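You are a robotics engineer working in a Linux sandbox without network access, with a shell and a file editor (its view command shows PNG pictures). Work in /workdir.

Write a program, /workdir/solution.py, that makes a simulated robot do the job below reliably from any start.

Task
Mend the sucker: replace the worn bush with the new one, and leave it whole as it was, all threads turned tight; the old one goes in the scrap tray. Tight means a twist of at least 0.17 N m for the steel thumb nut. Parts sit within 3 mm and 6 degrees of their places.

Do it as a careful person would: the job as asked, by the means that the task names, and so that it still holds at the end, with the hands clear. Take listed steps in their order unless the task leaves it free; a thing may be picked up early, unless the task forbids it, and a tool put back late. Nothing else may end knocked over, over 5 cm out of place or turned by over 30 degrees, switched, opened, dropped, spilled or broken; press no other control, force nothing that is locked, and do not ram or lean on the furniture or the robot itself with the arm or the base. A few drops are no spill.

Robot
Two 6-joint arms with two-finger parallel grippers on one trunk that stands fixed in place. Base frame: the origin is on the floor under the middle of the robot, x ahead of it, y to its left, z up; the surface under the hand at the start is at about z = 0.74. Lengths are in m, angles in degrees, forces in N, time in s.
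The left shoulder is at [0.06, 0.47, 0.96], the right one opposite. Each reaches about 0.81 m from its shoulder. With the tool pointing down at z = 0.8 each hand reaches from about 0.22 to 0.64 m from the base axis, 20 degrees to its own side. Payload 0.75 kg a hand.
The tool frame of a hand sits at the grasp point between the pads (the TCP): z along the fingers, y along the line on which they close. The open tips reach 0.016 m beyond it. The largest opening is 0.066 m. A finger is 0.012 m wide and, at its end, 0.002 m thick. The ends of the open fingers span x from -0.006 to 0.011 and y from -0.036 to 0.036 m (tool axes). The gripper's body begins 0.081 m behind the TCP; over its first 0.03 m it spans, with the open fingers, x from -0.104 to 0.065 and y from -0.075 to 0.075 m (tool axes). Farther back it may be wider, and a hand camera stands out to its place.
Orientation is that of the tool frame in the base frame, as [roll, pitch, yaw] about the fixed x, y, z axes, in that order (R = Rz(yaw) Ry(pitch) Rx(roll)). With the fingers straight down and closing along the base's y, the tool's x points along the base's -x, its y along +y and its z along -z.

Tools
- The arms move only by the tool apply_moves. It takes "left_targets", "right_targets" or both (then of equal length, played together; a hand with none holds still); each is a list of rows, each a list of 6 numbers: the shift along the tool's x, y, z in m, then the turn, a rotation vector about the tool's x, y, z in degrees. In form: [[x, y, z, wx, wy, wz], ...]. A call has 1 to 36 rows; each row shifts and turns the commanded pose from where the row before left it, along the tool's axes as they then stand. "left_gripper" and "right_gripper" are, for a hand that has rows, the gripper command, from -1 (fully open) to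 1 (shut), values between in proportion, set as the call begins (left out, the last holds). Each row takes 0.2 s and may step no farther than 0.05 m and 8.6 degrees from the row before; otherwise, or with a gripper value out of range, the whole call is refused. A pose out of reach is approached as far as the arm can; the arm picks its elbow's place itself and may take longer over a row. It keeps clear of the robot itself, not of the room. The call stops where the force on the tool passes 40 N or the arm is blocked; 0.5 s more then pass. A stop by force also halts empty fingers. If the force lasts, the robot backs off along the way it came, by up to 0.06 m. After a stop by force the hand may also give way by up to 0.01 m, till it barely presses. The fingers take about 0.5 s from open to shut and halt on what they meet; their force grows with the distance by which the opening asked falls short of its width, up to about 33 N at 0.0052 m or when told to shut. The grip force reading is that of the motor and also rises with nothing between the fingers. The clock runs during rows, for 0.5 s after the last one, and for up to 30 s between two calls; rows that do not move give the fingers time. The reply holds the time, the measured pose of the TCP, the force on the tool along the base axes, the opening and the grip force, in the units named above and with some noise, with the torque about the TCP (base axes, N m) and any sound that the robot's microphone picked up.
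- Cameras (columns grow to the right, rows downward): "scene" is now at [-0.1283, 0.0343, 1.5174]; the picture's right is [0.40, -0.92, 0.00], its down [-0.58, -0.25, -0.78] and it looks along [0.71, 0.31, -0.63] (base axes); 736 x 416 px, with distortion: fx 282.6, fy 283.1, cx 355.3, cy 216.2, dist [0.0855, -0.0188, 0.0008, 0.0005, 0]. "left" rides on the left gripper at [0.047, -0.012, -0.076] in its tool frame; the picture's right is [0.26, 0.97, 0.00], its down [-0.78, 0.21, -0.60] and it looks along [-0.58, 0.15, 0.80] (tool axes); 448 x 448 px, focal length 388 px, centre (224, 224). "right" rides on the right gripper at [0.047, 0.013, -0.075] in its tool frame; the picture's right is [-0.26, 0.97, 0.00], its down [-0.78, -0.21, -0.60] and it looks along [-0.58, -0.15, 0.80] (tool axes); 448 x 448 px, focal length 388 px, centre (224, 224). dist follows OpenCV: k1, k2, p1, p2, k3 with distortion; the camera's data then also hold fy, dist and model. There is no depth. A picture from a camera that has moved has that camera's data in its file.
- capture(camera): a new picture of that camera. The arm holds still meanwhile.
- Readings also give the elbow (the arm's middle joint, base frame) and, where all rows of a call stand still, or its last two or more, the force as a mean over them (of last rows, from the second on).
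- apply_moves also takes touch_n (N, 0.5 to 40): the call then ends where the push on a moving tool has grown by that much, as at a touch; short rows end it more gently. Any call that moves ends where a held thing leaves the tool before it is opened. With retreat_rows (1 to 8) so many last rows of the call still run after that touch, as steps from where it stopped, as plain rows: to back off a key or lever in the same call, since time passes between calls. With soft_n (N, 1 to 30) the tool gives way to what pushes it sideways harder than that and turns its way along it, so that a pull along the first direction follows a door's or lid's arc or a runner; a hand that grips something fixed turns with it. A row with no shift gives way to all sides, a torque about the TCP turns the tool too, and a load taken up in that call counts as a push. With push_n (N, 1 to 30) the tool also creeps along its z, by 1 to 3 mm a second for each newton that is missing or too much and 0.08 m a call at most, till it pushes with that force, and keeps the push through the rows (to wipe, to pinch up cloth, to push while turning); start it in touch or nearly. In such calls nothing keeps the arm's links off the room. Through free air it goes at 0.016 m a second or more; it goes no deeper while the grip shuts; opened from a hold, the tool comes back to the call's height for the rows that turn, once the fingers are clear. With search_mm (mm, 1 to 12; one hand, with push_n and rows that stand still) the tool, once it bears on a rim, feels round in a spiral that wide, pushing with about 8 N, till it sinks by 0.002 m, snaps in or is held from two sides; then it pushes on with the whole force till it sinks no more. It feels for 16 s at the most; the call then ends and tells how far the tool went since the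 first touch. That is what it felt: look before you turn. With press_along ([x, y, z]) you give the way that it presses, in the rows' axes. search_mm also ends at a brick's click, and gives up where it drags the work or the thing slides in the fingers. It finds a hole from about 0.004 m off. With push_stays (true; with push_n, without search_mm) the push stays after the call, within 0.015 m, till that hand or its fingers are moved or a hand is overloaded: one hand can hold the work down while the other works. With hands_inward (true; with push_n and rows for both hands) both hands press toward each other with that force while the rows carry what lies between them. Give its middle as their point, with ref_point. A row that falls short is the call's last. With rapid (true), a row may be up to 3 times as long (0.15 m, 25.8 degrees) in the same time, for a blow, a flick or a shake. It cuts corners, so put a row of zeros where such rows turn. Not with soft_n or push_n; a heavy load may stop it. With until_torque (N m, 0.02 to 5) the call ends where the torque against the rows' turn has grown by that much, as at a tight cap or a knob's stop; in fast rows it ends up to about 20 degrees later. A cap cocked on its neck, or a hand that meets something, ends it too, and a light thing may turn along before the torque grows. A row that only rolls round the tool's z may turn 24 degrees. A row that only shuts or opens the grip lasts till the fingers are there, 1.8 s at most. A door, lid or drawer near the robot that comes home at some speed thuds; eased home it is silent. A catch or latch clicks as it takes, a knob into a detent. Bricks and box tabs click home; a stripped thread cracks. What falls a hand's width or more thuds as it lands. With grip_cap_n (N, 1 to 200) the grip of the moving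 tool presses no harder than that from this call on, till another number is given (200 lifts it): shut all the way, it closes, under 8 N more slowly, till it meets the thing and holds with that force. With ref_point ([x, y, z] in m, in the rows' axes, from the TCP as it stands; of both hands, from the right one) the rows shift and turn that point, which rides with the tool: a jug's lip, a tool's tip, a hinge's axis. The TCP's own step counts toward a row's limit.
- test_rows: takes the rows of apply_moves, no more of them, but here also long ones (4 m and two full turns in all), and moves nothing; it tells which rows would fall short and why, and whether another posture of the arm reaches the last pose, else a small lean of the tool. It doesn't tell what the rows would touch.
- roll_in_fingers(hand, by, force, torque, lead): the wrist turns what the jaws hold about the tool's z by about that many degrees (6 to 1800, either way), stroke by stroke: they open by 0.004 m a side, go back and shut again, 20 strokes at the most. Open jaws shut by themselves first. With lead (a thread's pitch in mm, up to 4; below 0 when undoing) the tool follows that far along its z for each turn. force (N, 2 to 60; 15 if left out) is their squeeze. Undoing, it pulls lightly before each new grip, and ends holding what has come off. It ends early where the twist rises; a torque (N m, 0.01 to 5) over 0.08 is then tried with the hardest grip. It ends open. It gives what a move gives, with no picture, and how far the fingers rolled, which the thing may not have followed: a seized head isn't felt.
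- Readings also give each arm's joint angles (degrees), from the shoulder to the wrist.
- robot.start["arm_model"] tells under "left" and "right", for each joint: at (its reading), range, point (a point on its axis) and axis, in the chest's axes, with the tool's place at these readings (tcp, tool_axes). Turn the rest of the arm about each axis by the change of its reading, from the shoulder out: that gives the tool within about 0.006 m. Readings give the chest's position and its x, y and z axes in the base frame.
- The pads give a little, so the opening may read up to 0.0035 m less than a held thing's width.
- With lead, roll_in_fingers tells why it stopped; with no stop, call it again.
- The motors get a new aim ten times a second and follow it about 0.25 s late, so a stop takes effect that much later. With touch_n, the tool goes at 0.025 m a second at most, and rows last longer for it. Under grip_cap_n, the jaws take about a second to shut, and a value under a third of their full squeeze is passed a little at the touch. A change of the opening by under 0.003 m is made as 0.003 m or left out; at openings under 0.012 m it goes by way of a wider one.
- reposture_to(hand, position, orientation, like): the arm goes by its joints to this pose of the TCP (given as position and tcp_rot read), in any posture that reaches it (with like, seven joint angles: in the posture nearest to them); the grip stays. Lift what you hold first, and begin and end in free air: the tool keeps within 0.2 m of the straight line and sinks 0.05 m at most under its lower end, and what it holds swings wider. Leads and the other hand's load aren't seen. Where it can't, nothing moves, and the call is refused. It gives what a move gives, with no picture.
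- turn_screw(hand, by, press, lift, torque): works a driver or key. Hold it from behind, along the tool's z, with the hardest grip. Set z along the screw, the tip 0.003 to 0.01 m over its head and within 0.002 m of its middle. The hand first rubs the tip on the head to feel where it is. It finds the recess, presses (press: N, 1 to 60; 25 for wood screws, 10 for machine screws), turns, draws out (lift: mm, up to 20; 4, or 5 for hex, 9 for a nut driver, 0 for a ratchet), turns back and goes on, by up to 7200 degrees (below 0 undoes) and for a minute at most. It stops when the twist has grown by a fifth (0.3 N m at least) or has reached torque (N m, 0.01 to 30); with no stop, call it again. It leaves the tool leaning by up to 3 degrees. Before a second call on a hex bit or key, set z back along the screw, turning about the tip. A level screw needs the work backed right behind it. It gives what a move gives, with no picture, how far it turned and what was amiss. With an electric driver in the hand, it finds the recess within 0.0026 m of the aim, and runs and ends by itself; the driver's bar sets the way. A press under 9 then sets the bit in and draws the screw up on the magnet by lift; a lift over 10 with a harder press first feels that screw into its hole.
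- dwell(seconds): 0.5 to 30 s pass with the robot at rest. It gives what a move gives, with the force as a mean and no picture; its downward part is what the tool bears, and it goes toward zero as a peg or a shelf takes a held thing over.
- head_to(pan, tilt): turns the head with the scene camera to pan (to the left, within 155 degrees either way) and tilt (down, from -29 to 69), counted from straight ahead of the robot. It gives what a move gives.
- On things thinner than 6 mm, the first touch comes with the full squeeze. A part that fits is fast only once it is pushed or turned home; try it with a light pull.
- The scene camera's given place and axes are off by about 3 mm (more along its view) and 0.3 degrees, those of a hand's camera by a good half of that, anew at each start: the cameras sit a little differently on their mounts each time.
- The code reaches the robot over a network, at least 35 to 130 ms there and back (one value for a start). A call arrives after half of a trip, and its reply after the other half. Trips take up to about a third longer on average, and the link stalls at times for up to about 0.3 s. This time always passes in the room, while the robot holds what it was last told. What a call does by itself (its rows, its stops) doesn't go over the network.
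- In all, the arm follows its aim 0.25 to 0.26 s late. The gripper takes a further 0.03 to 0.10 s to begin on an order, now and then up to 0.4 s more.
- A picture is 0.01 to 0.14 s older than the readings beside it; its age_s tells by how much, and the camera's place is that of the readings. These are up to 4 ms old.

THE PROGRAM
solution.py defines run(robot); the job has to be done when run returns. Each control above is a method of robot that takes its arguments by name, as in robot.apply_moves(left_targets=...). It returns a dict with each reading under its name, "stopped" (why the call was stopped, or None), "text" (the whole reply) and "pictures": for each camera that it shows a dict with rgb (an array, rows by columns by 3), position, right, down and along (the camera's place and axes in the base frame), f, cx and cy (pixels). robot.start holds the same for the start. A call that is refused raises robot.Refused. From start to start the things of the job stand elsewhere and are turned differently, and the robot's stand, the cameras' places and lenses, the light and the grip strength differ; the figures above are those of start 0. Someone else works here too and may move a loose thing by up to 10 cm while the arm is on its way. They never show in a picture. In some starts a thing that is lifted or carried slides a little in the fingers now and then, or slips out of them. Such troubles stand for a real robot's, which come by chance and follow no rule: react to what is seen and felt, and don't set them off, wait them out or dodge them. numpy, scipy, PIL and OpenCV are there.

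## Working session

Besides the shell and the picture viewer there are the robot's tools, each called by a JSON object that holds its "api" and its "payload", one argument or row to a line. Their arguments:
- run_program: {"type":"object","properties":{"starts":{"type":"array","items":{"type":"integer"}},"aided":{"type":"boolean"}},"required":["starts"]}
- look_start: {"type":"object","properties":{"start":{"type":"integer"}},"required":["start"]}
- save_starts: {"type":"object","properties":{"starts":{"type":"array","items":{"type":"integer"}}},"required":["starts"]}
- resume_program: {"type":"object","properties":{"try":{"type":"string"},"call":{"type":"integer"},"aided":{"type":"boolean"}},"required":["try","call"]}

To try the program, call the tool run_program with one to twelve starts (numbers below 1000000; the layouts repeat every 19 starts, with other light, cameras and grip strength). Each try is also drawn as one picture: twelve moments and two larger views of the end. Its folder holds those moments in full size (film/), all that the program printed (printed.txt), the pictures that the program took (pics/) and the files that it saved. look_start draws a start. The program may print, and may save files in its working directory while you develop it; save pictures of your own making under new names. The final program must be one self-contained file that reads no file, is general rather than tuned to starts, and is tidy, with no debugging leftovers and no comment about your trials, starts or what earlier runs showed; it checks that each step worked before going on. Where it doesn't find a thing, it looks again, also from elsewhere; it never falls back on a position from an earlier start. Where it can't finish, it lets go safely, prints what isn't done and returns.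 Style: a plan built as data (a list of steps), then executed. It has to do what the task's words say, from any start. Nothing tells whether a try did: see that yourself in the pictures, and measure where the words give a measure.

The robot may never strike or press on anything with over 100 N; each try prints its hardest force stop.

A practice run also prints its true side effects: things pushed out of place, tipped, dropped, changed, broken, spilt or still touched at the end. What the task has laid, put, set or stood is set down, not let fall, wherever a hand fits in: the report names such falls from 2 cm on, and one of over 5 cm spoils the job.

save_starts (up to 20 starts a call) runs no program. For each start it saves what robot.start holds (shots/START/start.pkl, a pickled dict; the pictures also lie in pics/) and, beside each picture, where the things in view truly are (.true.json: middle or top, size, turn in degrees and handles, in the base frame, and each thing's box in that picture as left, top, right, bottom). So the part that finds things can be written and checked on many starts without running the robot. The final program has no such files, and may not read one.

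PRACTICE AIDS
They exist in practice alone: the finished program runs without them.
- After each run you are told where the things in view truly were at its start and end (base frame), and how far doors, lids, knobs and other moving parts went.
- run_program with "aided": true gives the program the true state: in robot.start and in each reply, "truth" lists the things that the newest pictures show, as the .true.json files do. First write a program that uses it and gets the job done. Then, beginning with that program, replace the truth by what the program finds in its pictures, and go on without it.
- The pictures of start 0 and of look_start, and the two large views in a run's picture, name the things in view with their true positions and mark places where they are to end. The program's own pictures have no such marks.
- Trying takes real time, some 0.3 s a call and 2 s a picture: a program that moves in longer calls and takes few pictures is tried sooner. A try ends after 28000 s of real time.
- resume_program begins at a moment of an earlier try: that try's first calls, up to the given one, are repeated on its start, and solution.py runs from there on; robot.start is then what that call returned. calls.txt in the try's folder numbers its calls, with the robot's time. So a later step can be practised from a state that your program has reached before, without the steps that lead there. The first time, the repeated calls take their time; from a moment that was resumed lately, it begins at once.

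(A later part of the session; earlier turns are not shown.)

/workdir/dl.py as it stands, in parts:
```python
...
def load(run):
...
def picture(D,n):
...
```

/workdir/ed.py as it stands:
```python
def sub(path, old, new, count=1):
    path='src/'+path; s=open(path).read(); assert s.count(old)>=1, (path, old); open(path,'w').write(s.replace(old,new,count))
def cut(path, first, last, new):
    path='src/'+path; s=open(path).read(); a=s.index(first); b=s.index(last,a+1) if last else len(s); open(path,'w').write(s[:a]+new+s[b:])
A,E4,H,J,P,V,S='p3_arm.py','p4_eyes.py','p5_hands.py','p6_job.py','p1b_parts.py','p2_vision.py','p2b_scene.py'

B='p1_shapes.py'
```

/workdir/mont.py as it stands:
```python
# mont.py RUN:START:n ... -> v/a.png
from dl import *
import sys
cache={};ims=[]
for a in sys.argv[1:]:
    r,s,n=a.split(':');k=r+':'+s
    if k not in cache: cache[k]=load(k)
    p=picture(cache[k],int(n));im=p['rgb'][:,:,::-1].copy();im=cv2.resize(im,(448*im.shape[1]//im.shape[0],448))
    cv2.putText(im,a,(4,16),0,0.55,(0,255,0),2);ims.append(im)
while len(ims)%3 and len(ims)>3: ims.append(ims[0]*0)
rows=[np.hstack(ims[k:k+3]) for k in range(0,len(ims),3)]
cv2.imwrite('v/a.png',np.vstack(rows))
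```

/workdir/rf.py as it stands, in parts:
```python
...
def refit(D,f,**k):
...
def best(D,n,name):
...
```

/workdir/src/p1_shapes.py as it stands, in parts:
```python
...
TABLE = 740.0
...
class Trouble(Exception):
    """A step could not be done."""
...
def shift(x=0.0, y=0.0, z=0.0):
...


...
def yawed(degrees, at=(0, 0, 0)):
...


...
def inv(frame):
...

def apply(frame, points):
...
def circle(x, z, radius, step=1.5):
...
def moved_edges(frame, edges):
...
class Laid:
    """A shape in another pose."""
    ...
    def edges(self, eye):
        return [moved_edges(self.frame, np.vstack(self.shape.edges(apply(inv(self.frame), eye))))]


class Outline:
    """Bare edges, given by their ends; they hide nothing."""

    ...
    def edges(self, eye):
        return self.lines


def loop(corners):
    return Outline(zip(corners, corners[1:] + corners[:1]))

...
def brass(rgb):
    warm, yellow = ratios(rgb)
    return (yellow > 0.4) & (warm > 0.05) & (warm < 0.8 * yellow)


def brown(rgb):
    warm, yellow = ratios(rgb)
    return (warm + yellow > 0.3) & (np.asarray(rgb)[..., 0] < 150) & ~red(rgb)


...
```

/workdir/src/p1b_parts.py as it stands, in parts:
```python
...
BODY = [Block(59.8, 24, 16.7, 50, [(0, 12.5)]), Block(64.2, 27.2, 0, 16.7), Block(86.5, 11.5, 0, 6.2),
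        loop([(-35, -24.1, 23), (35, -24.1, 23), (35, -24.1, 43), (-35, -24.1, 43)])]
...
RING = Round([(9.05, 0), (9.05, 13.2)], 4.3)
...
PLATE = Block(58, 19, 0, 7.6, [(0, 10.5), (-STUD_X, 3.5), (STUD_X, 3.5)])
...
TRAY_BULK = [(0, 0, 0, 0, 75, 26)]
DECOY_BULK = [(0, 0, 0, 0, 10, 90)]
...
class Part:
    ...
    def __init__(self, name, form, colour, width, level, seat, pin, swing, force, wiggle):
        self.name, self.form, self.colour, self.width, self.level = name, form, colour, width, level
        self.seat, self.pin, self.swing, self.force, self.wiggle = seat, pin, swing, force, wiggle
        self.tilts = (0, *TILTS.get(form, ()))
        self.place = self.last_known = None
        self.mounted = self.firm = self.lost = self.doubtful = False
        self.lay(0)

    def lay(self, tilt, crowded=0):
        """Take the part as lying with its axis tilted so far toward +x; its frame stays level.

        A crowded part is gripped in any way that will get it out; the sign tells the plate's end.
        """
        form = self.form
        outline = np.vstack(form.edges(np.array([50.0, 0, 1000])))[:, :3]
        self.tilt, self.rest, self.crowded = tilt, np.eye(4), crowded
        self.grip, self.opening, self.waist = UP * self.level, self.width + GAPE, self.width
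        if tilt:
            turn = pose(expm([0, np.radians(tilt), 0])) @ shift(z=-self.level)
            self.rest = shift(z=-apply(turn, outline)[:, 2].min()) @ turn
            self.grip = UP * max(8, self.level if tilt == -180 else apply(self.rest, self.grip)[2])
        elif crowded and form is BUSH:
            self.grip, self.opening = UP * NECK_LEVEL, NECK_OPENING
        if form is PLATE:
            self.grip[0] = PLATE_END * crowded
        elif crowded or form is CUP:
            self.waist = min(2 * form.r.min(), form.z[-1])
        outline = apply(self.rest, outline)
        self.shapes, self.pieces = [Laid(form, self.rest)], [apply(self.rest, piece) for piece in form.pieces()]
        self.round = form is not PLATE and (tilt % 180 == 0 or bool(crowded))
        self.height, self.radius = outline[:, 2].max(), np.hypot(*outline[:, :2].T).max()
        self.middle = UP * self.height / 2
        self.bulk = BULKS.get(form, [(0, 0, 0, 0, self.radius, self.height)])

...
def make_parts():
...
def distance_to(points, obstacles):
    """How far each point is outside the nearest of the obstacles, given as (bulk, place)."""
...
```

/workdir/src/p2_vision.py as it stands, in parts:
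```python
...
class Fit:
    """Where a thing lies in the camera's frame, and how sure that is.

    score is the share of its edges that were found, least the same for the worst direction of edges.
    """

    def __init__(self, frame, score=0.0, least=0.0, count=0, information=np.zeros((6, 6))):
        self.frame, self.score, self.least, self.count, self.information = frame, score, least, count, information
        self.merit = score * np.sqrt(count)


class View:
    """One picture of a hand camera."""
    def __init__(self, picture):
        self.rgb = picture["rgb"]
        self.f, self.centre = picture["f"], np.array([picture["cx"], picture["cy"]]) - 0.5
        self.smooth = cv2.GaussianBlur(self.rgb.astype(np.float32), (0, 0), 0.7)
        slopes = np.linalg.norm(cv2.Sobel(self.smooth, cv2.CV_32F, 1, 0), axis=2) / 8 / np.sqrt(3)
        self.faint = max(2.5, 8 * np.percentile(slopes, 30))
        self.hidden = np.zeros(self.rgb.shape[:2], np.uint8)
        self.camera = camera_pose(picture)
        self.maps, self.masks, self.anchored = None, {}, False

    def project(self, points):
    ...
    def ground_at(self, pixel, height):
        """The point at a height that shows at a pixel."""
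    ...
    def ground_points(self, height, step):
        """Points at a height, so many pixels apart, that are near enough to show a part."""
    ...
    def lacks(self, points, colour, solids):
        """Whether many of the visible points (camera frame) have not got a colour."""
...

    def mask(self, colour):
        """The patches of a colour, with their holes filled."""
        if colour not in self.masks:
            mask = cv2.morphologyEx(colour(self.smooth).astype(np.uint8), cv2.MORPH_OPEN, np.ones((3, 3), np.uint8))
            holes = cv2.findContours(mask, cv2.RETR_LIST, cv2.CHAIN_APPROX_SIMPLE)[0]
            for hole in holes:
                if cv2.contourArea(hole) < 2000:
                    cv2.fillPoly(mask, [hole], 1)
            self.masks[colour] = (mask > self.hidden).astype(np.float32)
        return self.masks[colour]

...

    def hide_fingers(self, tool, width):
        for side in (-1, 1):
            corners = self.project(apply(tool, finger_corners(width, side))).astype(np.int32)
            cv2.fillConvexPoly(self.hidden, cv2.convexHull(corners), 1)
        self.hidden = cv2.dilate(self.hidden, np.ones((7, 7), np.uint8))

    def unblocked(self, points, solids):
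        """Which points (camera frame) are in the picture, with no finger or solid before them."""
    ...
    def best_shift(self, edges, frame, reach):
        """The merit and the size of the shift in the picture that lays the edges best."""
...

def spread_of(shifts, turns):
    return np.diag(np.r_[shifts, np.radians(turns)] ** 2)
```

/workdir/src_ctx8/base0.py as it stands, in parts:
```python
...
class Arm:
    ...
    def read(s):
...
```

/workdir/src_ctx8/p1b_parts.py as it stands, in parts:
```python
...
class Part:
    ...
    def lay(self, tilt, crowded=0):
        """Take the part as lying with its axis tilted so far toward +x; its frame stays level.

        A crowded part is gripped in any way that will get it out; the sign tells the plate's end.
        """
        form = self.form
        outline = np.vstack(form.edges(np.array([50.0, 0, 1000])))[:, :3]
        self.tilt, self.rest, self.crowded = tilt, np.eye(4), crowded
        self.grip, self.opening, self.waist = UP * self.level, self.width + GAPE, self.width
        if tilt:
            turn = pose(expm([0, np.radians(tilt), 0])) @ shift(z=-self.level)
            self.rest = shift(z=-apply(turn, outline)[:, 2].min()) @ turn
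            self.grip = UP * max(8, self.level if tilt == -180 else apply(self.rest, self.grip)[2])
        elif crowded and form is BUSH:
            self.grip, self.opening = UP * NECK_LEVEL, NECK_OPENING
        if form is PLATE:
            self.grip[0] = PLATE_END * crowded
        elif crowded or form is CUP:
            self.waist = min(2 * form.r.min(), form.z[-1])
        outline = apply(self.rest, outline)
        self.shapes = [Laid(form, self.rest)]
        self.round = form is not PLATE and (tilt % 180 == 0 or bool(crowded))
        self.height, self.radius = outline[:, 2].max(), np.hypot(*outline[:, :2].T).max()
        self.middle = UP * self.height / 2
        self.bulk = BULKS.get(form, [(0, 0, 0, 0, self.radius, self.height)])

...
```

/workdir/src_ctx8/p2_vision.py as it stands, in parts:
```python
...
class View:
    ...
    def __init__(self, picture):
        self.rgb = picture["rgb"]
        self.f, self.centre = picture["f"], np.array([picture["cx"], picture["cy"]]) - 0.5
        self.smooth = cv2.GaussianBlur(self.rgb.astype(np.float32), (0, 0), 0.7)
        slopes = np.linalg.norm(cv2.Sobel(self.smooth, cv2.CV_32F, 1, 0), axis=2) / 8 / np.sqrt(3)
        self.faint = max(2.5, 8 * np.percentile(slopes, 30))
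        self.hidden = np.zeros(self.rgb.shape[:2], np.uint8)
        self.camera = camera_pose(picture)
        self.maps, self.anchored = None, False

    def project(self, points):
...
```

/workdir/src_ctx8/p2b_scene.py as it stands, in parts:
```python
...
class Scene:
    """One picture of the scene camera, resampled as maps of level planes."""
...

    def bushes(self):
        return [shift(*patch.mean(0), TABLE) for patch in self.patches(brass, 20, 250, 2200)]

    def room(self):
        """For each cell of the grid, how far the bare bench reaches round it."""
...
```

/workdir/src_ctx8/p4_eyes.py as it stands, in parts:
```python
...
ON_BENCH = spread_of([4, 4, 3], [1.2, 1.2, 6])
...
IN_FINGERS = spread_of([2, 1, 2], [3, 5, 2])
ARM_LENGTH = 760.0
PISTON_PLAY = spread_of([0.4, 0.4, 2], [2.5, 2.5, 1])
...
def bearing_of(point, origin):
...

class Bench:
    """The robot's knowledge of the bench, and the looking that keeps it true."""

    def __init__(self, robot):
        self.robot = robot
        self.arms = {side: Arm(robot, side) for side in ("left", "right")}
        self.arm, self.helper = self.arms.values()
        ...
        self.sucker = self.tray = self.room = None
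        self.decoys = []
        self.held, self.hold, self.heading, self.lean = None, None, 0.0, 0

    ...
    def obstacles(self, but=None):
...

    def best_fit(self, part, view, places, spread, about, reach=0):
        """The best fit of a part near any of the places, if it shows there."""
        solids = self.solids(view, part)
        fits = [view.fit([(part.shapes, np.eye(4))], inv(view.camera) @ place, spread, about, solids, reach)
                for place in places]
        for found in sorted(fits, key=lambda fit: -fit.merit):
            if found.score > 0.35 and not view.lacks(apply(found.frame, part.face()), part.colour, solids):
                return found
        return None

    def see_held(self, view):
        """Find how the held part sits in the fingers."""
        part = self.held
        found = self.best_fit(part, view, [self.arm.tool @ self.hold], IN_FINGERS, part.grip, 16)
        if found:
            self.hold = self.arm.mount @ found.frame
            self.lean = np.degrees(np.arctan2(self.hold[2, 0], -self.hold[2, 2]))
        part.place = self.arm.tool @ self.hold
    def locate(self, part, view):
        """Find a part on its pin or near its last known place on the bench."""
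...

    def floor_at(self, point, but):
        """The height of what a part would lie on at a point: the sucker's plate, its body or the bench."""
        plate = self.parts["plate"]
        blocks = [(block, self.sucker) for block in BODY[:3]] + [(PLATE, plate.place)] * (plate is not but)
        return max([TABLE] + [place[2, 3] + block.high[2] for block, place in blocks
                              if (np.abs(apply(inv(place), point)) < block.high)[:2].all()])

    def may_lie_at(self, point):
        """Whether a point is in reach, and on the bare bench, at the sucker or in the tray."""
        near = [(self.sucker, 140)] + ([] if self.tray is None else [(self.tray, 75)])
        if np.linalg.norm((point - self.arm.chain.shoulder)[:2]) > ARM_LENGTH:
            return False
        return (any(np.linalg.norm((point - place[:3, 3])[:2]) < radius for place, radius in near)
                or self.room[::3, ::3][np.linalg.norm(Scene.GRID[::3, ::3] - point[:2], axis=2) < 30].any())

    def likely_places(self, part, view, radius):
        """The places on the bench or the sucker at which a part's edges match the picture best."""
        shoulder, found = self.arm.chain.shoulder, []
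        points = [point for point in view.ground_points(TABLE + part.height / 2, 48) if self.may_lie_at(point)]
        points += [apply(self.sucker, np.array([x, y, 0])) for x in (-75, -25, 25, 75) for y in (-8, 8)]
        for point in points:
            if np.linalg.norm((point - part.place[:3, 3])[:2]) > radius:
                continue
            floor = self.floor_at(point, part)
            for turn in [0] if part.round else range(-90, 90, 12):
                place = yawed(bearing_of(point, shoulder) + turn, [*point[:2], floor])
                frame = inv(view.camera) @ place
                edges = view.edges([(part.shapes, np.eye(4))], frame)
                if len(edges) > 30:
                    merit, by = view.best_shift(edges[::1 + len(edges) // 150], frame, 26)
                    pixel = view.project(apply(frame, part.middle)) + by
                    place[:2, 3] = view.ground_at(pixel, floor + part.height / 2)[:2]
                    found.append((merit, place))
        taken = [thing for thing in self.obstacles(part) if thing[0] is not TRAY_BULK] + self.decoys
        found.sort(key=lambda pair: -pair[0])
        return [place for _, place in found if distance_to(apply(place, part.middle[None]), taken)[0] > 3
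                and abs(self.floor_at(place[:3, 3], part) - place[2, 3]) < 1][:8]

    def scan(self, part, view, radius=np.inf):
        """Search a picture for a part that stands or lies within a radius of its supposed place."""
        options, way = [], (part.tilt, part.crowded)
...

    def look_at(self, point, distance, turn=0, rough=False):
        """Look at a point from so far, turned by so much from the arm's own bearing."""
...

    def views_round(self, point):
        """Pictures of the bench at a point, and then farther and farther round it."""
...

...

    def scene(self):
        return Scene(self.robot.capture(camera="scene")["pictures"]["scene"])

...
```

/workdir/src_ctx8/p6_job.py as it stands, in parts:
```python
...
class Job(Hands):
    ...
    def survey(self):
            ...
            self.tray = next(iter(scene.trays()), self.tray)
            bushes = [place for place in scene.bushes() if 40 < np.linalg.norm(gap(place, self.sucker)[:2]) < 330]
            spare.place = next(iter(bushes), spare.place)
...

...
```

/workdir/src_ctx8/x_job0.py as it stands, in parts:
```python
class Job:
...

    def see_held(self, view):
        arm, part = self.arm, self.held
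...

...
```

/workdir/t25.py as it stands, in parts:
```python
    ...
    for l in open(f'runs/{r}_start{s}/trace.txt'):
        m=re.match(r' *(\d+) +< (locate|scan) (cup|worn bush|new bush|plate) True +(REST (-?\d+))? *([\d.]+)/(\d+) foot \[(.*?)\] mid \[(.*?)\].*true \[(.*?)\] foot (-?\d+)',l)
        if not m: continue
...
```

```bash
cd /workdir && sed -e 's/(cup|worn bush|new bush|plate)/(ring|first nut|second nut)/' t25.py > t26.py && python3 t26.py 047:{1,2,4,5,6,8,9,12,13,14,16,18} 048:{0,3,7,10,11,15,16,17,18} | grep -v "^  "; grep -hE "scan ring True" runs/048_*/trace.txt | wc -l;  grep -E "scan ring True REST" runs/048_*/trace.txt | sed -E 's/ +/ /g' | cut -c1-170 | grep true | head -24
```

```text
ring 62 [0.6  0.65 0.68] R [104.  134.6 173.5 211.9 253. ] rel [1.11 1.55 1.97]
first nut 64 [0.56 0.69 0.72] R [ 72.   79.  101.  128.6 144. ] rel [0.75 0.85 1.03]
second nut 70 [0.59 0.7  0.73] R [ 68.   86.9 108.5 144.3 255. ] rel [0.53 0.96 1.83]
34
runs/048_start13/trace.txt: 66 < scan ring True REST -90 0.91/107 foot [ -55.1 -137.1 -0.7] mid [ -55.1 -137.1] tilt 0.2 | true [ -54. -136.] foot -4 tilt 90
runs/048_start15/trace.txt: 65 < scan ring True REST -90 0.81/115 foot [ 25.6 117.5 0.8] mid [ 25.6 117.5] tilt 0.1 | true [ 74. -277.] foot -3 tilt 90
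runs/048_start16/trace.txt: 63 < scan ring True REST -90 0.71/108 foot [-72.7 -8.3 5.8] mid [-72.7 -8.3] tilt 0.2 | true [-84. -37.] foot 0 tilt 180
runs/048_start16/trace.txt:1327 < scan ring True REST -90 0.94/49 foot [-63.3 -18.8 16.1] mid [-63.3 -18.8] tilt 0.2 | true [-84. -37.] foot 0 tilt 180
runs/048_start16/trace.txt:1329 < scan ring True REST -90 0.44/106 foot [-83.2 -6.5 10. ] mid [-83.2 -6.5] tilt 0.0 | true [-84. -37.] foot 0 tilt 180
runs/048_start16/trace.txt:1354 < scan ring True REST -90 0.85/130 foot [58.8 91.5 -0.6] mid [58.8 91.5] tilt 0.2 | true [-177. -258.] foot -3 tilt 90
runs/048_start16/trace.txt:1358 < scan ring True REST -90 0.75/115 foot [-81.7 -5. 5.7] mid [-81.8 -5. ] tilt 0.5 | true [-177. -258.] foot -3 tilt 90
runs/048_start16/trace.txt:1361 < scan ring True REST -90 0.57/106 foot [-85.2 -7.4 8.5] mid [-85.2 -7.4] tilt 0.2 | true [-177. -258.] foot -3 tilt 90
runs/048_start16/trace.txt:1363 < scan ring True REST -90 0.95/66 foot [-27.1 46.5 0.6] mid [-27.1 46.5] tilt 0.1 | true [-177. -258.] foot -3 tilt 90
runs/048_start16/trace.txt:1368 < scan ring True REST -90 0.63/117 foot [-122.9 245.5 -0.6] mid [-122.8 245.5] tilt 0.2 | true [-177. -258.] foot -3 tilt 90
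runs/048_start16/trace.txt:1371 < scan ring True REST -90 0.65/106 foot [-123. 246.2 0. ] mid [-123. 246.2] tilt 0.3 | true [-177. -258.] foot -3 tilt 90
runs/048_start18/trace.txt: 60 < scan ring True REST -90 0.76/107 foot [-132.8 -119.5 -1. ] mid [-132.8 -119.5] tilt 0.1 | true [-132. -119.] foot -3 tilt 90
runs/048_start18/trace.txt: 874 < scan ring True REST -90 0.93/106 foot [-132.6 -119.2 -0.3] mid [-132.6 -119.2] tilt 0.0 | true [-132. -119.] foot -3 tilt 90
runs/048_start18/trace.txt: 890 < scan ring True REST -90 0.53/99 foot [ 55.9 -29.8 -1. ] mid [ 55.9 -29.8] tilt 0.5 | true [-58. -90.] foot -4 tilt 90
runs/048_start18/trace.txt: 901 < scan ring True REST -90 0.53/107 foot [-79. -8.6 7. ] mid [-79. -8.6] tilt 0.1 | true [-58. -90.] foot -4 tilt 90
runs/048_start18/trace.txt: 928 < scan ring True REST -90 0.53/107 foot [-79.5 -6.6 6.8] mid [-79.4 -6.6] tilt 0.2 | true [-58. -90.] foot -4 tilt 90
runs/048_start18/trace.txt: 971 < scan ring True REST -90 0.48/107 foot [-79.4 -11.2 6.5] mid [-79.4 -11.3] tilt 0.2 | true [-58. -90.] foot -4 tilt 90
runs/048_start18/trace.txt: 974 < scan ring True REST -90 0.49/107 foot [-78. -7.7 4.2] mid [-78. -7.8] tilt 0.3 | true [-58. -90.] foot -4 tilt 90
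runs/048_start18/trace.txt: 986 < scan ring True REST -90 0.57/108 foot [84.3 0.9 7.4] mid [84.3 0.9] tilt 0.1 | true [-58. -90.] foot -4 tilt 90
runs/048_start18/trace.txt: 994 < scan ring True REST -90 0.91/70 foot [-58.8 -90.9 -1.1] mid [-58.9 -91. ] tilt 0.3 | true [-58. -90.] foot -4 tilt 90
runs/048_start18/trace.txt: 996 < scan ring True REST -90 0.89/75 foot [-59. -90.6 -1.6] mid [-59. -90.6] tilt 0.2 | true [-58. -90.] foot -4 tilt 90
runs/048_start18/trace.txt:1016 < scan ring True REST -90 0.90/107 foot [-114. -184.6 -1. ] mid [-114. -184.6] tilt 0.0 | true [-112. -184.] foot -4 tilt 90
```

```bash
cd /workdir && cat > t27.py <<'E'
from rf import *
import re,collections
parts=make_parts();out=[]
for run in sys.argv[1:]:
    D=load(run);r,s=run.split(':')
    for l in open(f'runs/{r}_start{s}/trace.txt'):
        m=re.match(r' *(\d+) +< (scan) (ring|first nut|second nut) True +(REST (-?\d+))? *([\d.]+)/(\d+) foot \[(.*?)\] mid \[(.*?)\](.*true \[(.*?)\] foot (-?\d+) tilt (\d+))?',l)
        if not m: continue
        n=int(m[1]);foot=np.array(m[8].split(),float);mid=np.array(m[9].split(),float);tr=np.array((m[11] or '999 999').split(),float)
        ok=np.hypot(*(mid-tr))<9
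        p=parts[m[3]];p.lay(int(m[5] or 0))
        c=[f for f in D['fits'] if f['n']==n and len(f['group'])==1 and not isinstance(f['group'][0][0],str) and globals()[f['group'][0][0][0]] is p.form and np.allclose(f['group'][0][0][1],p.rest,atol=1e-3)]
        S=D['marks'][1]['job']['sucker']
        f=min(c,key=lambda f:np.linalg.norm((inv(S)@f['camera']@f['frame'])[:3,3]-foot))
        v,fit=refit(D,f)
        px=lambda pts: v.smooth[tuple(np.round(v.project(apply(f['frame'],pts))).astype(int).clip(0,447).T[::-1])]
        face=px(p.face());rim=px(circle(0,0,p.radius+12)[:,:3])
        out.append((p.name[-4:],bool(ok),round(fit.score,2),round(fit.least,2),fit.count,round(float(np.median(face)/np.median(rim)),2),round(float(np.std(np.log(face.mean(1)+8))),2),round(float(np.std(np.log(rim.mean(1)+8))),2),int(f['frame'][2,3]),p.tilt,m[13],f'{run}:{n}'))
for x in sorted(out): print(*x)
E
python3 t27.py 047:{13,18} 048:{0,3,7,10,11,13,15,16,17,18} | awk '{printf "%s | ", $0; if (NR%2==0) print ""}'
```

```text
 nut False 0.41 0.21 129 0.89 0.03 0.26 136 -90 0 047:13:607 |  nut False 0.42 0.08 133 1.2 0.04 0.24 132 -90 0 047:13:612 | 
 nut False 0.43 0.05 133 1.13 0.03 0.23 141 90 0 047:13:614 |  nut False 0.43 0.09 133 1.15 0.03 0.23 139 90 0 047:13:616 | 
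 nut False 0.45 0.07 133 1.14 0.03 0.23 142 90 0 047:13:609 |  nut False 0.47 0.36 132 0.91 0.31 0.33 263 -90 0 047:18:642 | 
 nut False 0.48 0.15 135 1.07 0.03 0.28 309 -90 0 047:13:427 |  nut False 0.5 0.18 137 1.07 0.06 0.24 274 -90 0 047:13:422 | 
 nut False 0.52 0.11 135 1.06 0.02 0.25 286 90 0 047:13:415 |  nut False 0.54 0.19 82 1.0 0.02 0.07 142 90 0 047:18:652 | 
 nut False 0.55 0.08 133 1.51 0.02 0.32 135 90 0 047:18:661 |  nut False 0.55 0.41 135 1.77 0.01 0.34 256 90 0 047:18:656 | 
 nut False 0.55 0.42 136 1.06 0.02 0.2 389 -90 0 047:18:633 |  nut False 0.55 0.48 136 0.95 0.07 0.7 329 -90 0 047:18:638 | 
 nut False 0.57 0.06 133 1.32 0.02 0.29 133 90 0 047:18:663 |  nut False 0.61 0.49 107 1.12 0.03 0.21 123 0 0 047:18:631 | 
 nut False 0.67 0.16 135 1.6 0.03 0.31 123 -90 0 047:18:659 |  nut False 0.7 0.66 66 0.37 0.63 0.65 272 -90 0 047:18:647 | 
 nut False 0.74 0.53 157 0.72 0.04 0.16 394 -90 0 048:18:708 |  nut False 0.75 0.04 103 1.06 0.01 0.9 351 -90 0 047:13:408 | 
 nut False 0.79 0.51 143 0.67 0.02 0.24 366 -90 0 048:17:256 |  nut False 0.82 0.68 71 1.11 0.06 0.53 292 90 0 047:13:404 | 
 nut True 0.52 0.43 112 0.89 0.2 0.29 117 0 0 048:11:825 |  nut True 0.57 0.51 151 0.99 0.22 0.11 106 -180 180 048:7:639 | 
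 nut True 0.58 0.49 111 1.2 0.04 0.06 123 0 0 048:16:958 |  nut True 0.58 0.54 132 1.2 0.22 0.2 136 90 90 047:18:611 | 
 nut True 0.58 0.55 152 1.1 0.29 0.3 125 -90 90 048:7:613 |  nut True 0.6 0.52 115 0.97 0.09 0.06 128 0 0 048:0:559 | 
 nut True 0.61 0.59 114 0.99 0.03 0.1 124 0 0 048:11:868 |  nut True 0.62 0.59 115 1.02 0.05 0.16 125 0 0 048:18:715 | 
 nut True 0.63 0.56 134 1.34 0.2 0.03 259 90 90 047:18:609 |  nut True 0.63 0.59 115 1.03 0.07 0.16 126 0 0 048:0:681 | 
 nut True 0.64 0.61 114 1.2 0.06 0.12 126 0 0 048:0:577 |  nut True 0.65 0.59 114 1.01 0.07 0.08 129 0 0 048:16:1147 | 
 nut True 0.65 0.62 115 0.95 0.04 0.14 128 0 0 048:7:824 |  nut True 0.67 0.64 91 1.69 0.35 0.4 133 -90 90 048:7:673 | 
 nut True 0.7 0.62 114 1.03 0.01 0.03 274 0 0 048:10:390 |  nut True 0.73 0.62 143 1.16 0.21 0.15 259 -90 90 048:7:401 | 
 nut True 0.73 0.7 115 0.98 0.01 0.02 270 0 0 048:13:415 |  nut True 0.76 0.69 114 1.0 0.01 0.03 274 0 0 048:15:258 | 
 nut True 0.76 0.71 113 2.21 0.0 0.27 130 0 0 048:7:696 |  nut True 0.76 0.71 156 1.04 0.03 0.29 247 -180 180 048:7:637 | 
 nut True 0.77 0.67 112 1.24 0.02 0.1 267 0 0 048:0:575 |  nut True 0.78 0.73 115 0.97 0.03 0.02 267 0 0 048:7:253 | 
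 nut True 0.81 0.76 115 0.98 0.03 0.02 258 0 0 048:11:866 |  nut True 0.84 0.72 112 1.09 0.01 0.03 278 0 0 048:16:429 | 
 nut True 0.84 0.75 116 1.03 0.02 0.06 256 0 0 048:18:712 |  nut True 0.84 0.77 117 0.95 0.05 0.21 245 0 0 048:11:281 | 
 nut True 0.84 0.8 100 1.5 0.07 0.11 206 0 0 048:17:395 |  nut True 0.85 0.72 113 1.11 0.01 0.04 282 0 0 048:0:251 | 
 nut True 0.86 0.75 115 1.07 0.02 0.04 268 0 0 048:0:338 |  nut True 0.86 0.75 116 1.1 0.03 0.02 262 0 0 048:16:1145 | 
ring False 0.44 0.29 106 1.01 0.13 0.25 123 -90 180 048:16:1329 | ring False 0.44 0.41 118 1.09 0.04 0.78 232 -90 None 048:18:967 | 
ring False 0.48 0.35 114 1.19 0.23 0.45 200 -90 None 048:18:896 | ring False 0.48 0.41 107 0.92 0.11 0.17 369 -90 90 048:18:971 | 
ring False 0.49 0.31 107 0.78 0.21 0.27 131 -90 90 048:18:974 | ring False 0.53 0.39 107 0.9 0.07 0.18 363 -90 90 048:18:901 | 
ring False 0.53 0.43 107 0.89 0.06 0.19 368 -90 90 048:18:928 | ring False 0.53 0.48 99 0.73 0.22 0.17 381 -90 90 048:18:890 | 
ring False 0.54 0.34 68 0.82 0.23 0.19 391 0 90 048:18:962 | ring False 0.56 0.46 107 0.84 0.22 0.28 127 -90 None 048:18:903 | 
ring False 0.57 0.46 106 0.87 0.1 0.25 106 -90 90 048:16:1361 | ring False 0.57 0.47 107 0.86 0.2 0.28 128 -90 None 048:18:930 | 
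ring False 0.59 0.35 101 1.13 0.01 0.18 399 -90 90 048:18:986 | ring False 0.63 0.5 117 1.59 0.03 0.23 406 -90 90 048:16:1368 | 
ring False 0.64 0.38 105 0.95 0.01 0.32 115 -90 180 048:16:1327 | ring False 0.65 0.35 106 1.65 0.01 0.35 159 -90 90 048:16:1371 | 
ring False 0.71 0.64 108 1.29 0.12 0.52 290 -90 180 048:16:63 | ring False 0.75 0.7 115 1.08 0.1 0.16 268 -90 90 048:16:1358 | 
ring False 0.81 0.45 115 0.67 0.09 0.13 346 -90 90 048:15:65 | ring False 0.81 0.54 71 1.52 0.24 0.47 228 -90 None 048:18:892 | 
ring False 0.85 0.43 130 0.7 0.07 0.19 346 -90 90 048:16:1354 | ring False 0.95 0.43 66 0.96 0.1 0.18 190 -90 90 048:16:1363 | 
ring False 0.98 0.75 65 1.35 0.05 0.44 185 -90 None 048:18:964 | ring True 0.53 0.32 76 1.51 0.26 0.21 331 0 90 048:18:991 | 
ring True 0.76 0.67 107 1.65 0.02 0.06 232 -90 90 048:18:60 | ring True 0.8 0.73 107 1.93 0.08 0.31 311 0 0 048:17:59 | 
ring True 0.89 0.82 75 1.72 0.07 0.22 127 -90 90 048:18:996 | ring True 0.9 0.8 107 1.64 0.04 0.2 123 -90 90 048:18:1016 | 
ring True 0.9 0.88 117 1.8 0.02 0.28 130 0 165 048:18:1050 | ring True 0.91 0.84 107 1.79 0.04 0.17 244 -90 90 048:13:66 | 
ring True 0.91 0.87 70 1.7 0.05 0.12 122 -90 90 048:18:994 | ring True 0.92 0.8 70 1.94 0.18 0.3 107 0 180 048:16:1332 | 
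ring True 0.93 0.9 106 1.83 0.28 0.21 105 -90 90 048:18:874 | ring True 0.94 0.86 110 1.76 0.04 0.19 123 0 180 048:16:1335 | 
```

```bash
cd /workdir && python3 - <<'E'
from ed import *
# shapes
sub(B,'''        return [moved_edges(self.frame, np.vstack(self.shape.edges(apply(inv(self.frame), eye))))]
''','''        return [moved_edges(self.frame, np.vstack(self.shape.edges(apply(inv(self.frame), eye))))]

    def pieces(self):
        return [apply(self.frame, piece) for piece in self.shape.pieces()]
''')
sub(B,'''        return self.lines
''','''        return self.lines

    def pieces(self):
        return []
''')
sub(P,'''        self.shapes, self.pieces = [Laid(form, self.rest)], [apply(self.rest, piece) for piece in form.pieces()]
''','''        self.shapes = [Laid(form, self.rest)]
''')
sub(B,'(np.asarray(rgb)[..., 0] < 150)','(np.asarray(rgb)[..., 0] < 120)')
sub(B,'''    return (yellow > 0.4) & (warm > 0.05) & (warm < 0.8 * yellow)
''','''    glinting = (np.asarray(rgb)[..., 0] > 245) & (yellow > 0.25)
    return ((yellow > 0.4) & (warm > 0.05) | glinting) & (warm < 0.8 * yellow)
''')
# vision
sub(V,'''    score is the share of its edges that were found, least the same for the worst direction of edges.
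    """
''','''    score is the share of its edges that were found, least the same for the worst direction of edges,
    and cover how well its silhouette matches a patch of its colour.
    """
''')
sub(V,'''        self.merit = score * np.sqrt(count)
''','''        self.merit, self.cover = score * np.sqrt(count), 0.0
''')
sub(V,'''        self.maps, self.masks, self.anchored = None, {}, False
''','''        self.maps, self.anchored = None, False
''')
cut(V,'    def mask(self, colour)','    def hide_fingers','')
sub(V,'''def spread_of(''','''class Patches:
    """The patches of one colour in a view, and how much of the view is open to show them."""

    def __init__(self, view, colour, solids):
        self.view = view
        mask = cv2.morphologyEx(colour(view.smooth).astype(np.uint8), cv2.MORPH_OPEN, np.ones((3, 3), np.uint8))
        for hole in cv2.findContours(mask, cv2.RETR_LIST, cv2.CHAIN_APPROX_SIMPLE)[0]:
            if cv2.contourArea(hole) < 2000:
                cv2.fillPoly(mask, [hole], 1)
        self.mask = (mask > view.hidden).astype(np.float32)
        blocked = self.drawn(sum((self.outlines(*solid) for solid in solids), []), 0, mask.shape)
        self.open = np.maximum(self.mask, 1 - np.maximum(blocked, view.hidden))

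    def outlines(self, shapes, frame):
        pieces = [apply(frame, piece) for shape in shapes for piece in shape.pieces()]
        return [self.view.project(piece) for piece in pieces if piece[:, 2].min() > 30]

    @staticmethod
    def drawn(outlines, corner, size):
        out = np.zeros(size, np.float32)
        for outline in outlines:
            cv2.fillConvexPoly(out, cv2.convexHull((16 * (outline - corner)).astype(np.int32)), 1, shift=4)
        return out

    def near(self, pixel, reach):
        x, y = np.round(pixel).astype(int)
        return self.mask[max(0, y - reach):max(0, y + reach), max(0, x - reach):max(0, x + reach)].sum() > 100

    def cover(self, shapes, frame, reach=0):
        """How well a silhouette matches a patch (0 to 1) at the best shift in the picture, and that shift."""
        outlines = self.outlines(shapes, frame)
        if not outlines:
            return 0.0, np.zeros(2)
        low, high = np.vstack(outlines).min(0).astype(int) - 8, np.vstack(outlines).max(0).astype(int) + 8
        inner = self.drawn(outlines, low, (high - low)[::-1])
        rim = cv2.dilate(inner, np.ones((15, 15), np.uint8)) - inner
        shown, patch = (cv2.warpAffine(image, np.c_[np.eye(2), reach - low], tuple((high - low + 2 * reach).tolist()))
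                        for image in (self.open, self.mask))
        hit, area, spill = (cv2.matchTemplate(image, template, cv2.TM_CCORR)
                            for image, template in ((patch, inner), (shown, inner), (patch, rim)))
        share = hit / (np.maximum(area, 0.4 * inner.sum()) + spill)
        row, column = np.unravel_index(share.argmax(), share.shape)
        return float(share.max()), np.array([column, row]) - reach


def spread_of(''')
# eyes
cut(E4,'    def best_fit(','    def see_held','''    def best_fit(self, part, view, places, spread, about, reach=0):
        """The best fit of a part near any of the places, if it shows there."""
        solids = self.solids(view, part)
        fits = [view.fit([(part.shapes, np.eye(4))], inv(view.camera) @ place, spread, about, solids, reach)
                for place in places]
        if part.colour is not plain and spread is ON_BENCH:
            patches = Patches(view, part.colour, solids)
            for found in fits:
                found.cover = patches.cover(part.shapes, found.frame)[0]
                found.merit *= found.cover ** 3
        for found in sorted(fits, key=lambda fit: -fit.merit):
            if found.score > (0.25 if found.cover > 0.8 else 0.35):
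                if not view.lacks(apply(found.frame, part.face()), part.colour, solids):
                    return found
        return None

''')
cut(E4,'    def floor_at(','    def look_at','''    def floor_at(self, point, but):
        """The height of what a part would lie on at a point: the sucker's plate, its body or the bench."""
        plate = self.parts["plate"]
        blocks = [(BODY[0], self.sucker)] + [(PLATE, plate.place)] * (plate is not but)
        return max([TABLE] + [place[2, 3] + block.high[2] for block, place in blocks
                              if (np.abs(apply(inv(place), point)) < block.high)[:2].all()])

    def may_lie_at(self, point):
        """Whether a point is in reach, and on the bare bench, at the sucker or in the tray."""
        near = [(self.sucker, 140)] + ([] if self.tray is None else [(self.tray, 75)])
        if level_distance(point, self.arm.chain.shoulder) > ARM_LENGTH:
            return False
        return (any(level_distance(point, place[:3, 3]) < radius for place, radius in near)
                or self.room[::3, ::3][level_distance(Scene.GRID[::3, ::3], point) < 30].any())

    def vacant(self, part, place):
        """Whether no known thing is at a place, nor one that has been mistaken for the part."""
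        taken = [thing for thing in self.obstacles(part) if thing[0] is not TRAY_BULK]
        taken += [(DECOY_BULK, decoy) for decoy in part.decoys]
        return (distance_to(apply(place, part.middle[None]), taken)[0] > 3
                and abs(self.floor_at(place[:3, 3], part) - place[2, 3]) < 10)

    def likely_places(self, part, view, radius):
        """The places on the bench or the sucker at which a part matches the picture best."""
        points = [point for point in view.ground_points(TABLE + part.height / 2, 48) if self.may_lie_at(point)]
        points += [apply(self.sucker, np.array([x, y, 0])) for x in (-40, 0, 40) for y in (-8, 8)]
        patches, found = Patches(view, part.colour, self.solids(view, part)), []
        for point in points:
            floor = self.floor_at(point, part)
            for turn in [0] if part.round else range(-90, 90, 12):
                place = yawed(bearing_of(point, self.arm.chain.shoulder) + turn, [*point[:2], floor])
                frame = inv(view.camera) @ place
                pixel = view.project(apply(frame, part.middle))
                if level_distance(point, part.place[:3, 3]) > radius or not patches.near(pixel, 26):
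                    break
                if part.colour is plain:
                    edges = view.edges([(part.shapes, np.eye(4))], frame)
                    merit, by = view.best_shift(edges[::1 + len(edges) // 150], frame, 26)
                else:
                    merit, by = patches.cover(part.shapes, frame, 26)
                place[:2, 3] = view.ground_at(pixel + by, floor + part.height / 2)[:2]
                found.append((merit, place))
        found.sort(key=lambda pair: -pair[0])
        places = (place for merit, place in found if merit > 0.5 and self.vacant(part, place))
        return list(itertools.islice(places, 8 if part.colour is plain else 4))

    def scan(self, part, view, radius=np.inf):
        """Search a picture for a part that stands or lies within a radius of its supposed place."""
        options, way = [], (part.tilt, part.crowded)
        for tilt in part.tilts:
            part.lay(tilt)
            found = self.best_fit(part, view, self.likely_places(part, view, radius), ON_BENCH, part.middle)
            if found and found.count > 50 and self.vacant(part, view.camera @ found.frame):
                distinct = found.least > max(0.75 * found.score, 0.55 if part.form is RING else 0.38)
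                if distinct if part.colour is plain else found.cover > 0.65:
                    merit = (found.score + found.least) * found.count ** 0.8 * (found.cover or 1) ** 3
                    options.append((merit, tilt, view.camera @ found.frame))
        if options:
            _, tilt, part.place = max(options, key=lambda option: option[0])
            way, part.mounted = way if tilt == way[0] else (tilt,), False
        part.lay(*way)
        return bool(options)

''')
cut(E4,'    def views_round(','    def scene(self)','''    def views_for(self, part):
        """Pictures of where a part was, of where the head sees its colour, and of the bench all round."""
        point = np.r_[part.last_known[:2, 3], TABLE]
        for turn in (0, 50):
            yield self.look_at(point, 260, turn)
        hints = [] if part.colour is plain else self.scene().places(part.colour, 200, 8 * part.radius ** 2)
        hints = [hint[:3, 3] for hint in hints if self.may_lie_at(hint[:3, 3]) and self.vacant(part, hint)]
        for hint in sorted(hints, key=lambda hint: level_distance(hint, point))[:3]:
            yield self.look_at(hint, 260)
        yield self.look_at(point, 260, -50)
        for turn in (0, 60):
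            for x, y in ((-130, 0), (90, 0), (0, 150), (0, -150), (-130, 150), (-130, -150), (-250, 60), (0, 280)):
                if level_distance(point + [x, y, 0], self.arm.chain.shoulder) > 250:
                    yield self.look_at(point + [x, y, 0], 280, turn)

    def search(self, part, *views):
        """Look for a part all round where it was last known to be, in the given pictures first."""
        if part.doubtful:
            part.decoys.append(part.place)
        else:
            part.last_known, part.decoys = part.place, []
        for view in itertools.chain(views, self.views_for(part)):
            if part.mounted and self.locate(part, view) or self.scan(part, view):
                part.lost, part.doubtful = False, not part.mounted
                return
        part.decoys = []
        raise Trouble(f"the {part.name} is nowhere to be seen")

''')
sub(E4,'''        self.decoys = []
''','')
sub(E4,'ARM_LENGTH = 760.0','ARM_LENGTH = 700.0')
sub(E4,'''class Bench:''','''def level_distance(points, origin):
    return np.linalg.norm(points[..., :2] - origin[:2], axis=-1)


class Bench:''')
sub(J,'''        self.decoys = []
''','')
sub(P,'''        self.place = self.last_known = None
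''','''        self.place, self.last_known, self.decoys = None, None, []
''')
sub(S,'''    def bushes(self):
        return [shift(*patch.mean(0), TABLE) for patch in self.patches(brass, 20, 250, 2200)]
''','''    def places(self, colour, least, most):
        """Places of small things of a colour on the bench."""
        return [shift(*patch.mean(0), TABLE) for patch in self.patches(colour, 20, least, most)]
''')
sub(J,'scene.bushes()','scene.places(brass, 250, 2200)')
E
cat t23.py | head -30; grep -n "last_known" src/p*.py
```

```text
import sys,pickle,json,glob,time
src=''.join(open(f'src/{n}.py').read() for n in 'p1_shapes p1b_parts p2_vision p2b_scene p3_arm p4_eyes p5_hands p6_job'.split());exec(src)
class R: pass
def job(k,xy=(540,170),yaw=-90):
    r=R();r.start=pickle.load(open(f'shots/{k}/start.pkl','rb'));J=Job(r);J.sucker=yawed(yaw,(*xy,TABLE))
    p=J.piston;p.place=J.seat_of(p);p.mounted=True
    return J
if __name__=='__main__':
    J=job(7);p=J.parts['new bush']
    def show(p):
        t=time.time();h,l=J.way_to_take(p,3,[]);tool=J.grasp(p,h,p.hold(l))
        return f"c{p.crowded} h{h:.0f} l{l} cl{min(99,J.clearance(p,[tool])[0]):.0f} sp{J.arm.chain.spare(tool):.0f}"
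    for xy in ((31,56),(51,61),(64,65),(95,81),(-31,104)):
        p.lay(0);p.place=J.sucker@shift(*xy);t=time.time();print(xy,show(p),round(time.time()-t,2))
    for xy in ((7,64),(0,45),(30,45),(0,-45),(30,-50),(100,0)):
        row=[]
        for yaw in (-110,-80,-56,-20,10,40):
            p.lay(67);p.place=yawed(yaw,apply(J.sucker,np.array([*xy,0.])));row.append(show(p))
        print(xy,' | '.join(row))
    p.place=None;p=J.parts['plate']
    for xy in ((0,60),(0,-60),(40,-80)):
        row=[]
        for yaw in (-110,-90,-70):
            p.lay(0);p.place=yawed(yaw,apply(J.sucker,np.array([*xy,0.])));row.append(show(p))
        print(xy,' | '.join(row))
src/p1b_parts.py:47:        self.place, self.last_known, self.decoys = None, None, []
src/p4_eyes.py:193:        point = np.r_[part.last_known[:2, 3], TABLE]
src/p4_eyes.py:211:            part.last_known, part.decoys = part.place, []
```

```bash
cd /workdir && cat > t28.py <<'E'
# offline scans on logged pictures: t28.py RUN:START name from to
import sys,pickle,glob,time,re
from dl import load,picture
exec(''.join(open(f'src/{n}.py').read() for n in 'p1_shapes p1b_parts p2_vision p2b_scene p3_arm p4_eyes p5_hands p6_job'.split()))
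class R: pass
def state(D,n):
    r=R();r.start=D['start'];J=Job(r);m=max((m for m in D['marks'].values() if m['n']<=n),key=lambda m:m['n'])
    if m['job']['sucker'] is None: m=D['marks'][1]
    for k in ('sucker','tray','room'): setattr(J,k,m['job'][k])
    for k,d in m['parts'].items(): J.parts[k].place=d['place'];J.parts[k].lay(d['tilt'])
    return J,m
def view_of(D,n):
    f=[f for f in D['fits'] if f['n']==n][-1]
    v=View(picture(D,n));v.hidden=np.unpackbits(f['hidden']).reshape(448,448);v.camera=f['camera'];return v
def test(run,names,every=1):
    D=load(run);r,s=run.split(':');seen=set();res=[]
    truth={n:x.get('truth') for n,_,_,x in D['log']}
    for l in open(f'runs/{r}_start{s}/trace.txt'):
        m=re.match(r' *(\d+) +< scan (.*?) (True|False)',l)
        if not m or m[1] in seen or not re.search(names,m[2]): continue
        seen.add(m[1]);n=int(m[1]);J,mk=state(D,n);p=J.parts[m[2]];v=view_of(D,n)
        T=[t for t in truth[n] or [] if 'centre' in t and p.name.split()[-1] in t['name'] and ('bush' not in p.name or p.name==t['name']) and t['centre'][2]>.7]
        W=J.sucker@inv(D['true_sucker'])
        T=[(apply(W,1000*np.array(t['centre'])),t['tilt']) for t in T]
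        T=[t for t in T if v.unblocked(apply(inv(v.camera),t[0][None]),J.solids(v,p))[0]]
        if not T and len(seen)%every: continue
        p.place=J.sucker;t=time.time();ok=J.scan(p,v);t=time.time()-t
        if ok:
            c=apply(p.place,p.middle);good=[x for x in T if level_distance(x[0],c)<10]
            res.append(f"{n}:{p.name[:3]}:"+(('ok' if abs(abs(p.tilt)-good[0][1])<15 or p.form is RING and abs(abs(p.tilt)%180-good[0][1]%180)<15 else f'TILT{p.tilt}/{good[0][1]}') if good else f'FALSE{np.round(apply(inv(J.sucker),c)[:2]).astype(int).tolist()}'))
        else: res.append(f"{n}:MISS" if T else '-')
    print(run,f'{t:.1f}s' if res else '',*res,flush=True)
if __name__=='__main__':
    for run in sys.argv[3:]: test(run,sys.argv[1],int(sys.argv[2]))
E
(timeout 560 python3 t28.py 'cup|bush|plate' 1 048:{0,3,7,10,11,13,15} > v/o1.txt 2>&1 &  timeout 560 python3 t28.py 'cup|bush|plate' 1 048:{16,17,18} > v/o2.txt 2>&1; wait); cat v/o1.txt v/o2.txt | sed -E 's/[0-9]+:[a-z]+:ok/+/g'
```

```text
048:0 2.6s - 36:cup:FALSE[-81, -114] - - 889:cup:FALSE[-81, -114] + + - 898:cup:FALSE[-81, -114] + 903:cup:FALSE[-82, -112] - + + + - 917:cup:FALSE[-81, -114] + - - + - - 933:cup:FALSE[-81, -114] + - - + + - - - + + - - - 968:cup:FALSE[-82, -114] - - 975:cup:FALSE[-81, -114] + + - 985:cup:FALSE[-81, -114] + - - + - - 1001:cup:FALSE[-82, -114] + - - + + - - - + + - - - 1034:cup:FALSE[-82, -114] - - 1042:cup:FALSE[-81, -114] + + - 1051:cup:FALSE[-82, -114] + - - + + - - 1070:cup:FALSE[-81, -114] + - - + + - - - + + + - 1099:cup:FALSE[-81, -114] + - - + - - 1115:cup:FALSE[-81, -114] + - - + + - - - + + - - - 1150:cup:FALSE[-81, -114] - - 1157:cup:FALSE[-82, -114] + + - 1166:cup:FALSE[-82, -114] + - - + + - - - + + - + +
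048:3 2.4s + + - + + 1092:cup:FALSE[-188, -48] 1094:cup:FALSE[-187, -49] + + 1125:cup:FALSE[-187, -46]
048:7 2.3s - + + + + + + + + +
048:10 3.9s + + + + + + + + + +
048:11 6.1s - - - - - - - - - - - - - - - - - - - - - - - - - - - - + + + 630:pla:TILT0/180 632:pla:TILT0/180
048:13 0.6s + - - - - - - - - - - - - - - - - - - - - - - - - - - - - - - - - - - - - - - - - - - - - - - - - - - - - - - - - - - - - - - - - - - - - - - - - - - - - - - - - - - - - - - - - - - - - - - - - - - - - - - - - - - - - - - - - - - - - - - - - - - - - - - - - - - - - - - - - - - - - - - - - - - - - - - - - - - - - - - - -
048:15 5.6s - - - - + + + +
048:16 7.3s - - - - - - - - - - - - - - - - - - - - - - - - - - - - - - - - - - - - - - - - - - - - - - - - - - - - - - - - - - - - - - - - + + + + + + + + + - + + + + + - + + + + + + - + 785:new:TILT67/0 - - - + + + + - + 810:new:TILT67/0 - + + - + + + + - + 835:new:TILT67/0 + - + - + - + +
```

```bash
cd /workdir && grep -E " (36|889|891|893) .*(scan|locate) cup" runs/048_start0/trace.txt | sed -E 's/ +/ /g'; grep -E " (1092|1094) .*(scan|locate) cup" runs/048_start3/trace.txt | sed -E 's/ +/ /g'; python3 mont.py 048:0:36 048:0:889 048:3:1092 048:3:1094 048:16:785 048:0:891
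```

```text
 36 < scan cup True REST -180 0.59/150 foot [ -81.3 -113.6 0.5] mid [ -81.3 -113.6] tilt 0.1 | true [ -86. -117.] foot 0 tilt 0
 889 < scan cup False REST -180 0.54/149 foot [ -81.3 -113.6 0.5] mid [ -81.3 -113.6] tilt 0.1 | true [ -86. -117.] foot 0 tilt 0
 891 < scan cup True REST 66 0.41/198 foot [ -96. -107.2 1.2] mid [ -96. -107.2] tilt 0.3 | true [ -86. -117.] foot 0 tilt 0
```

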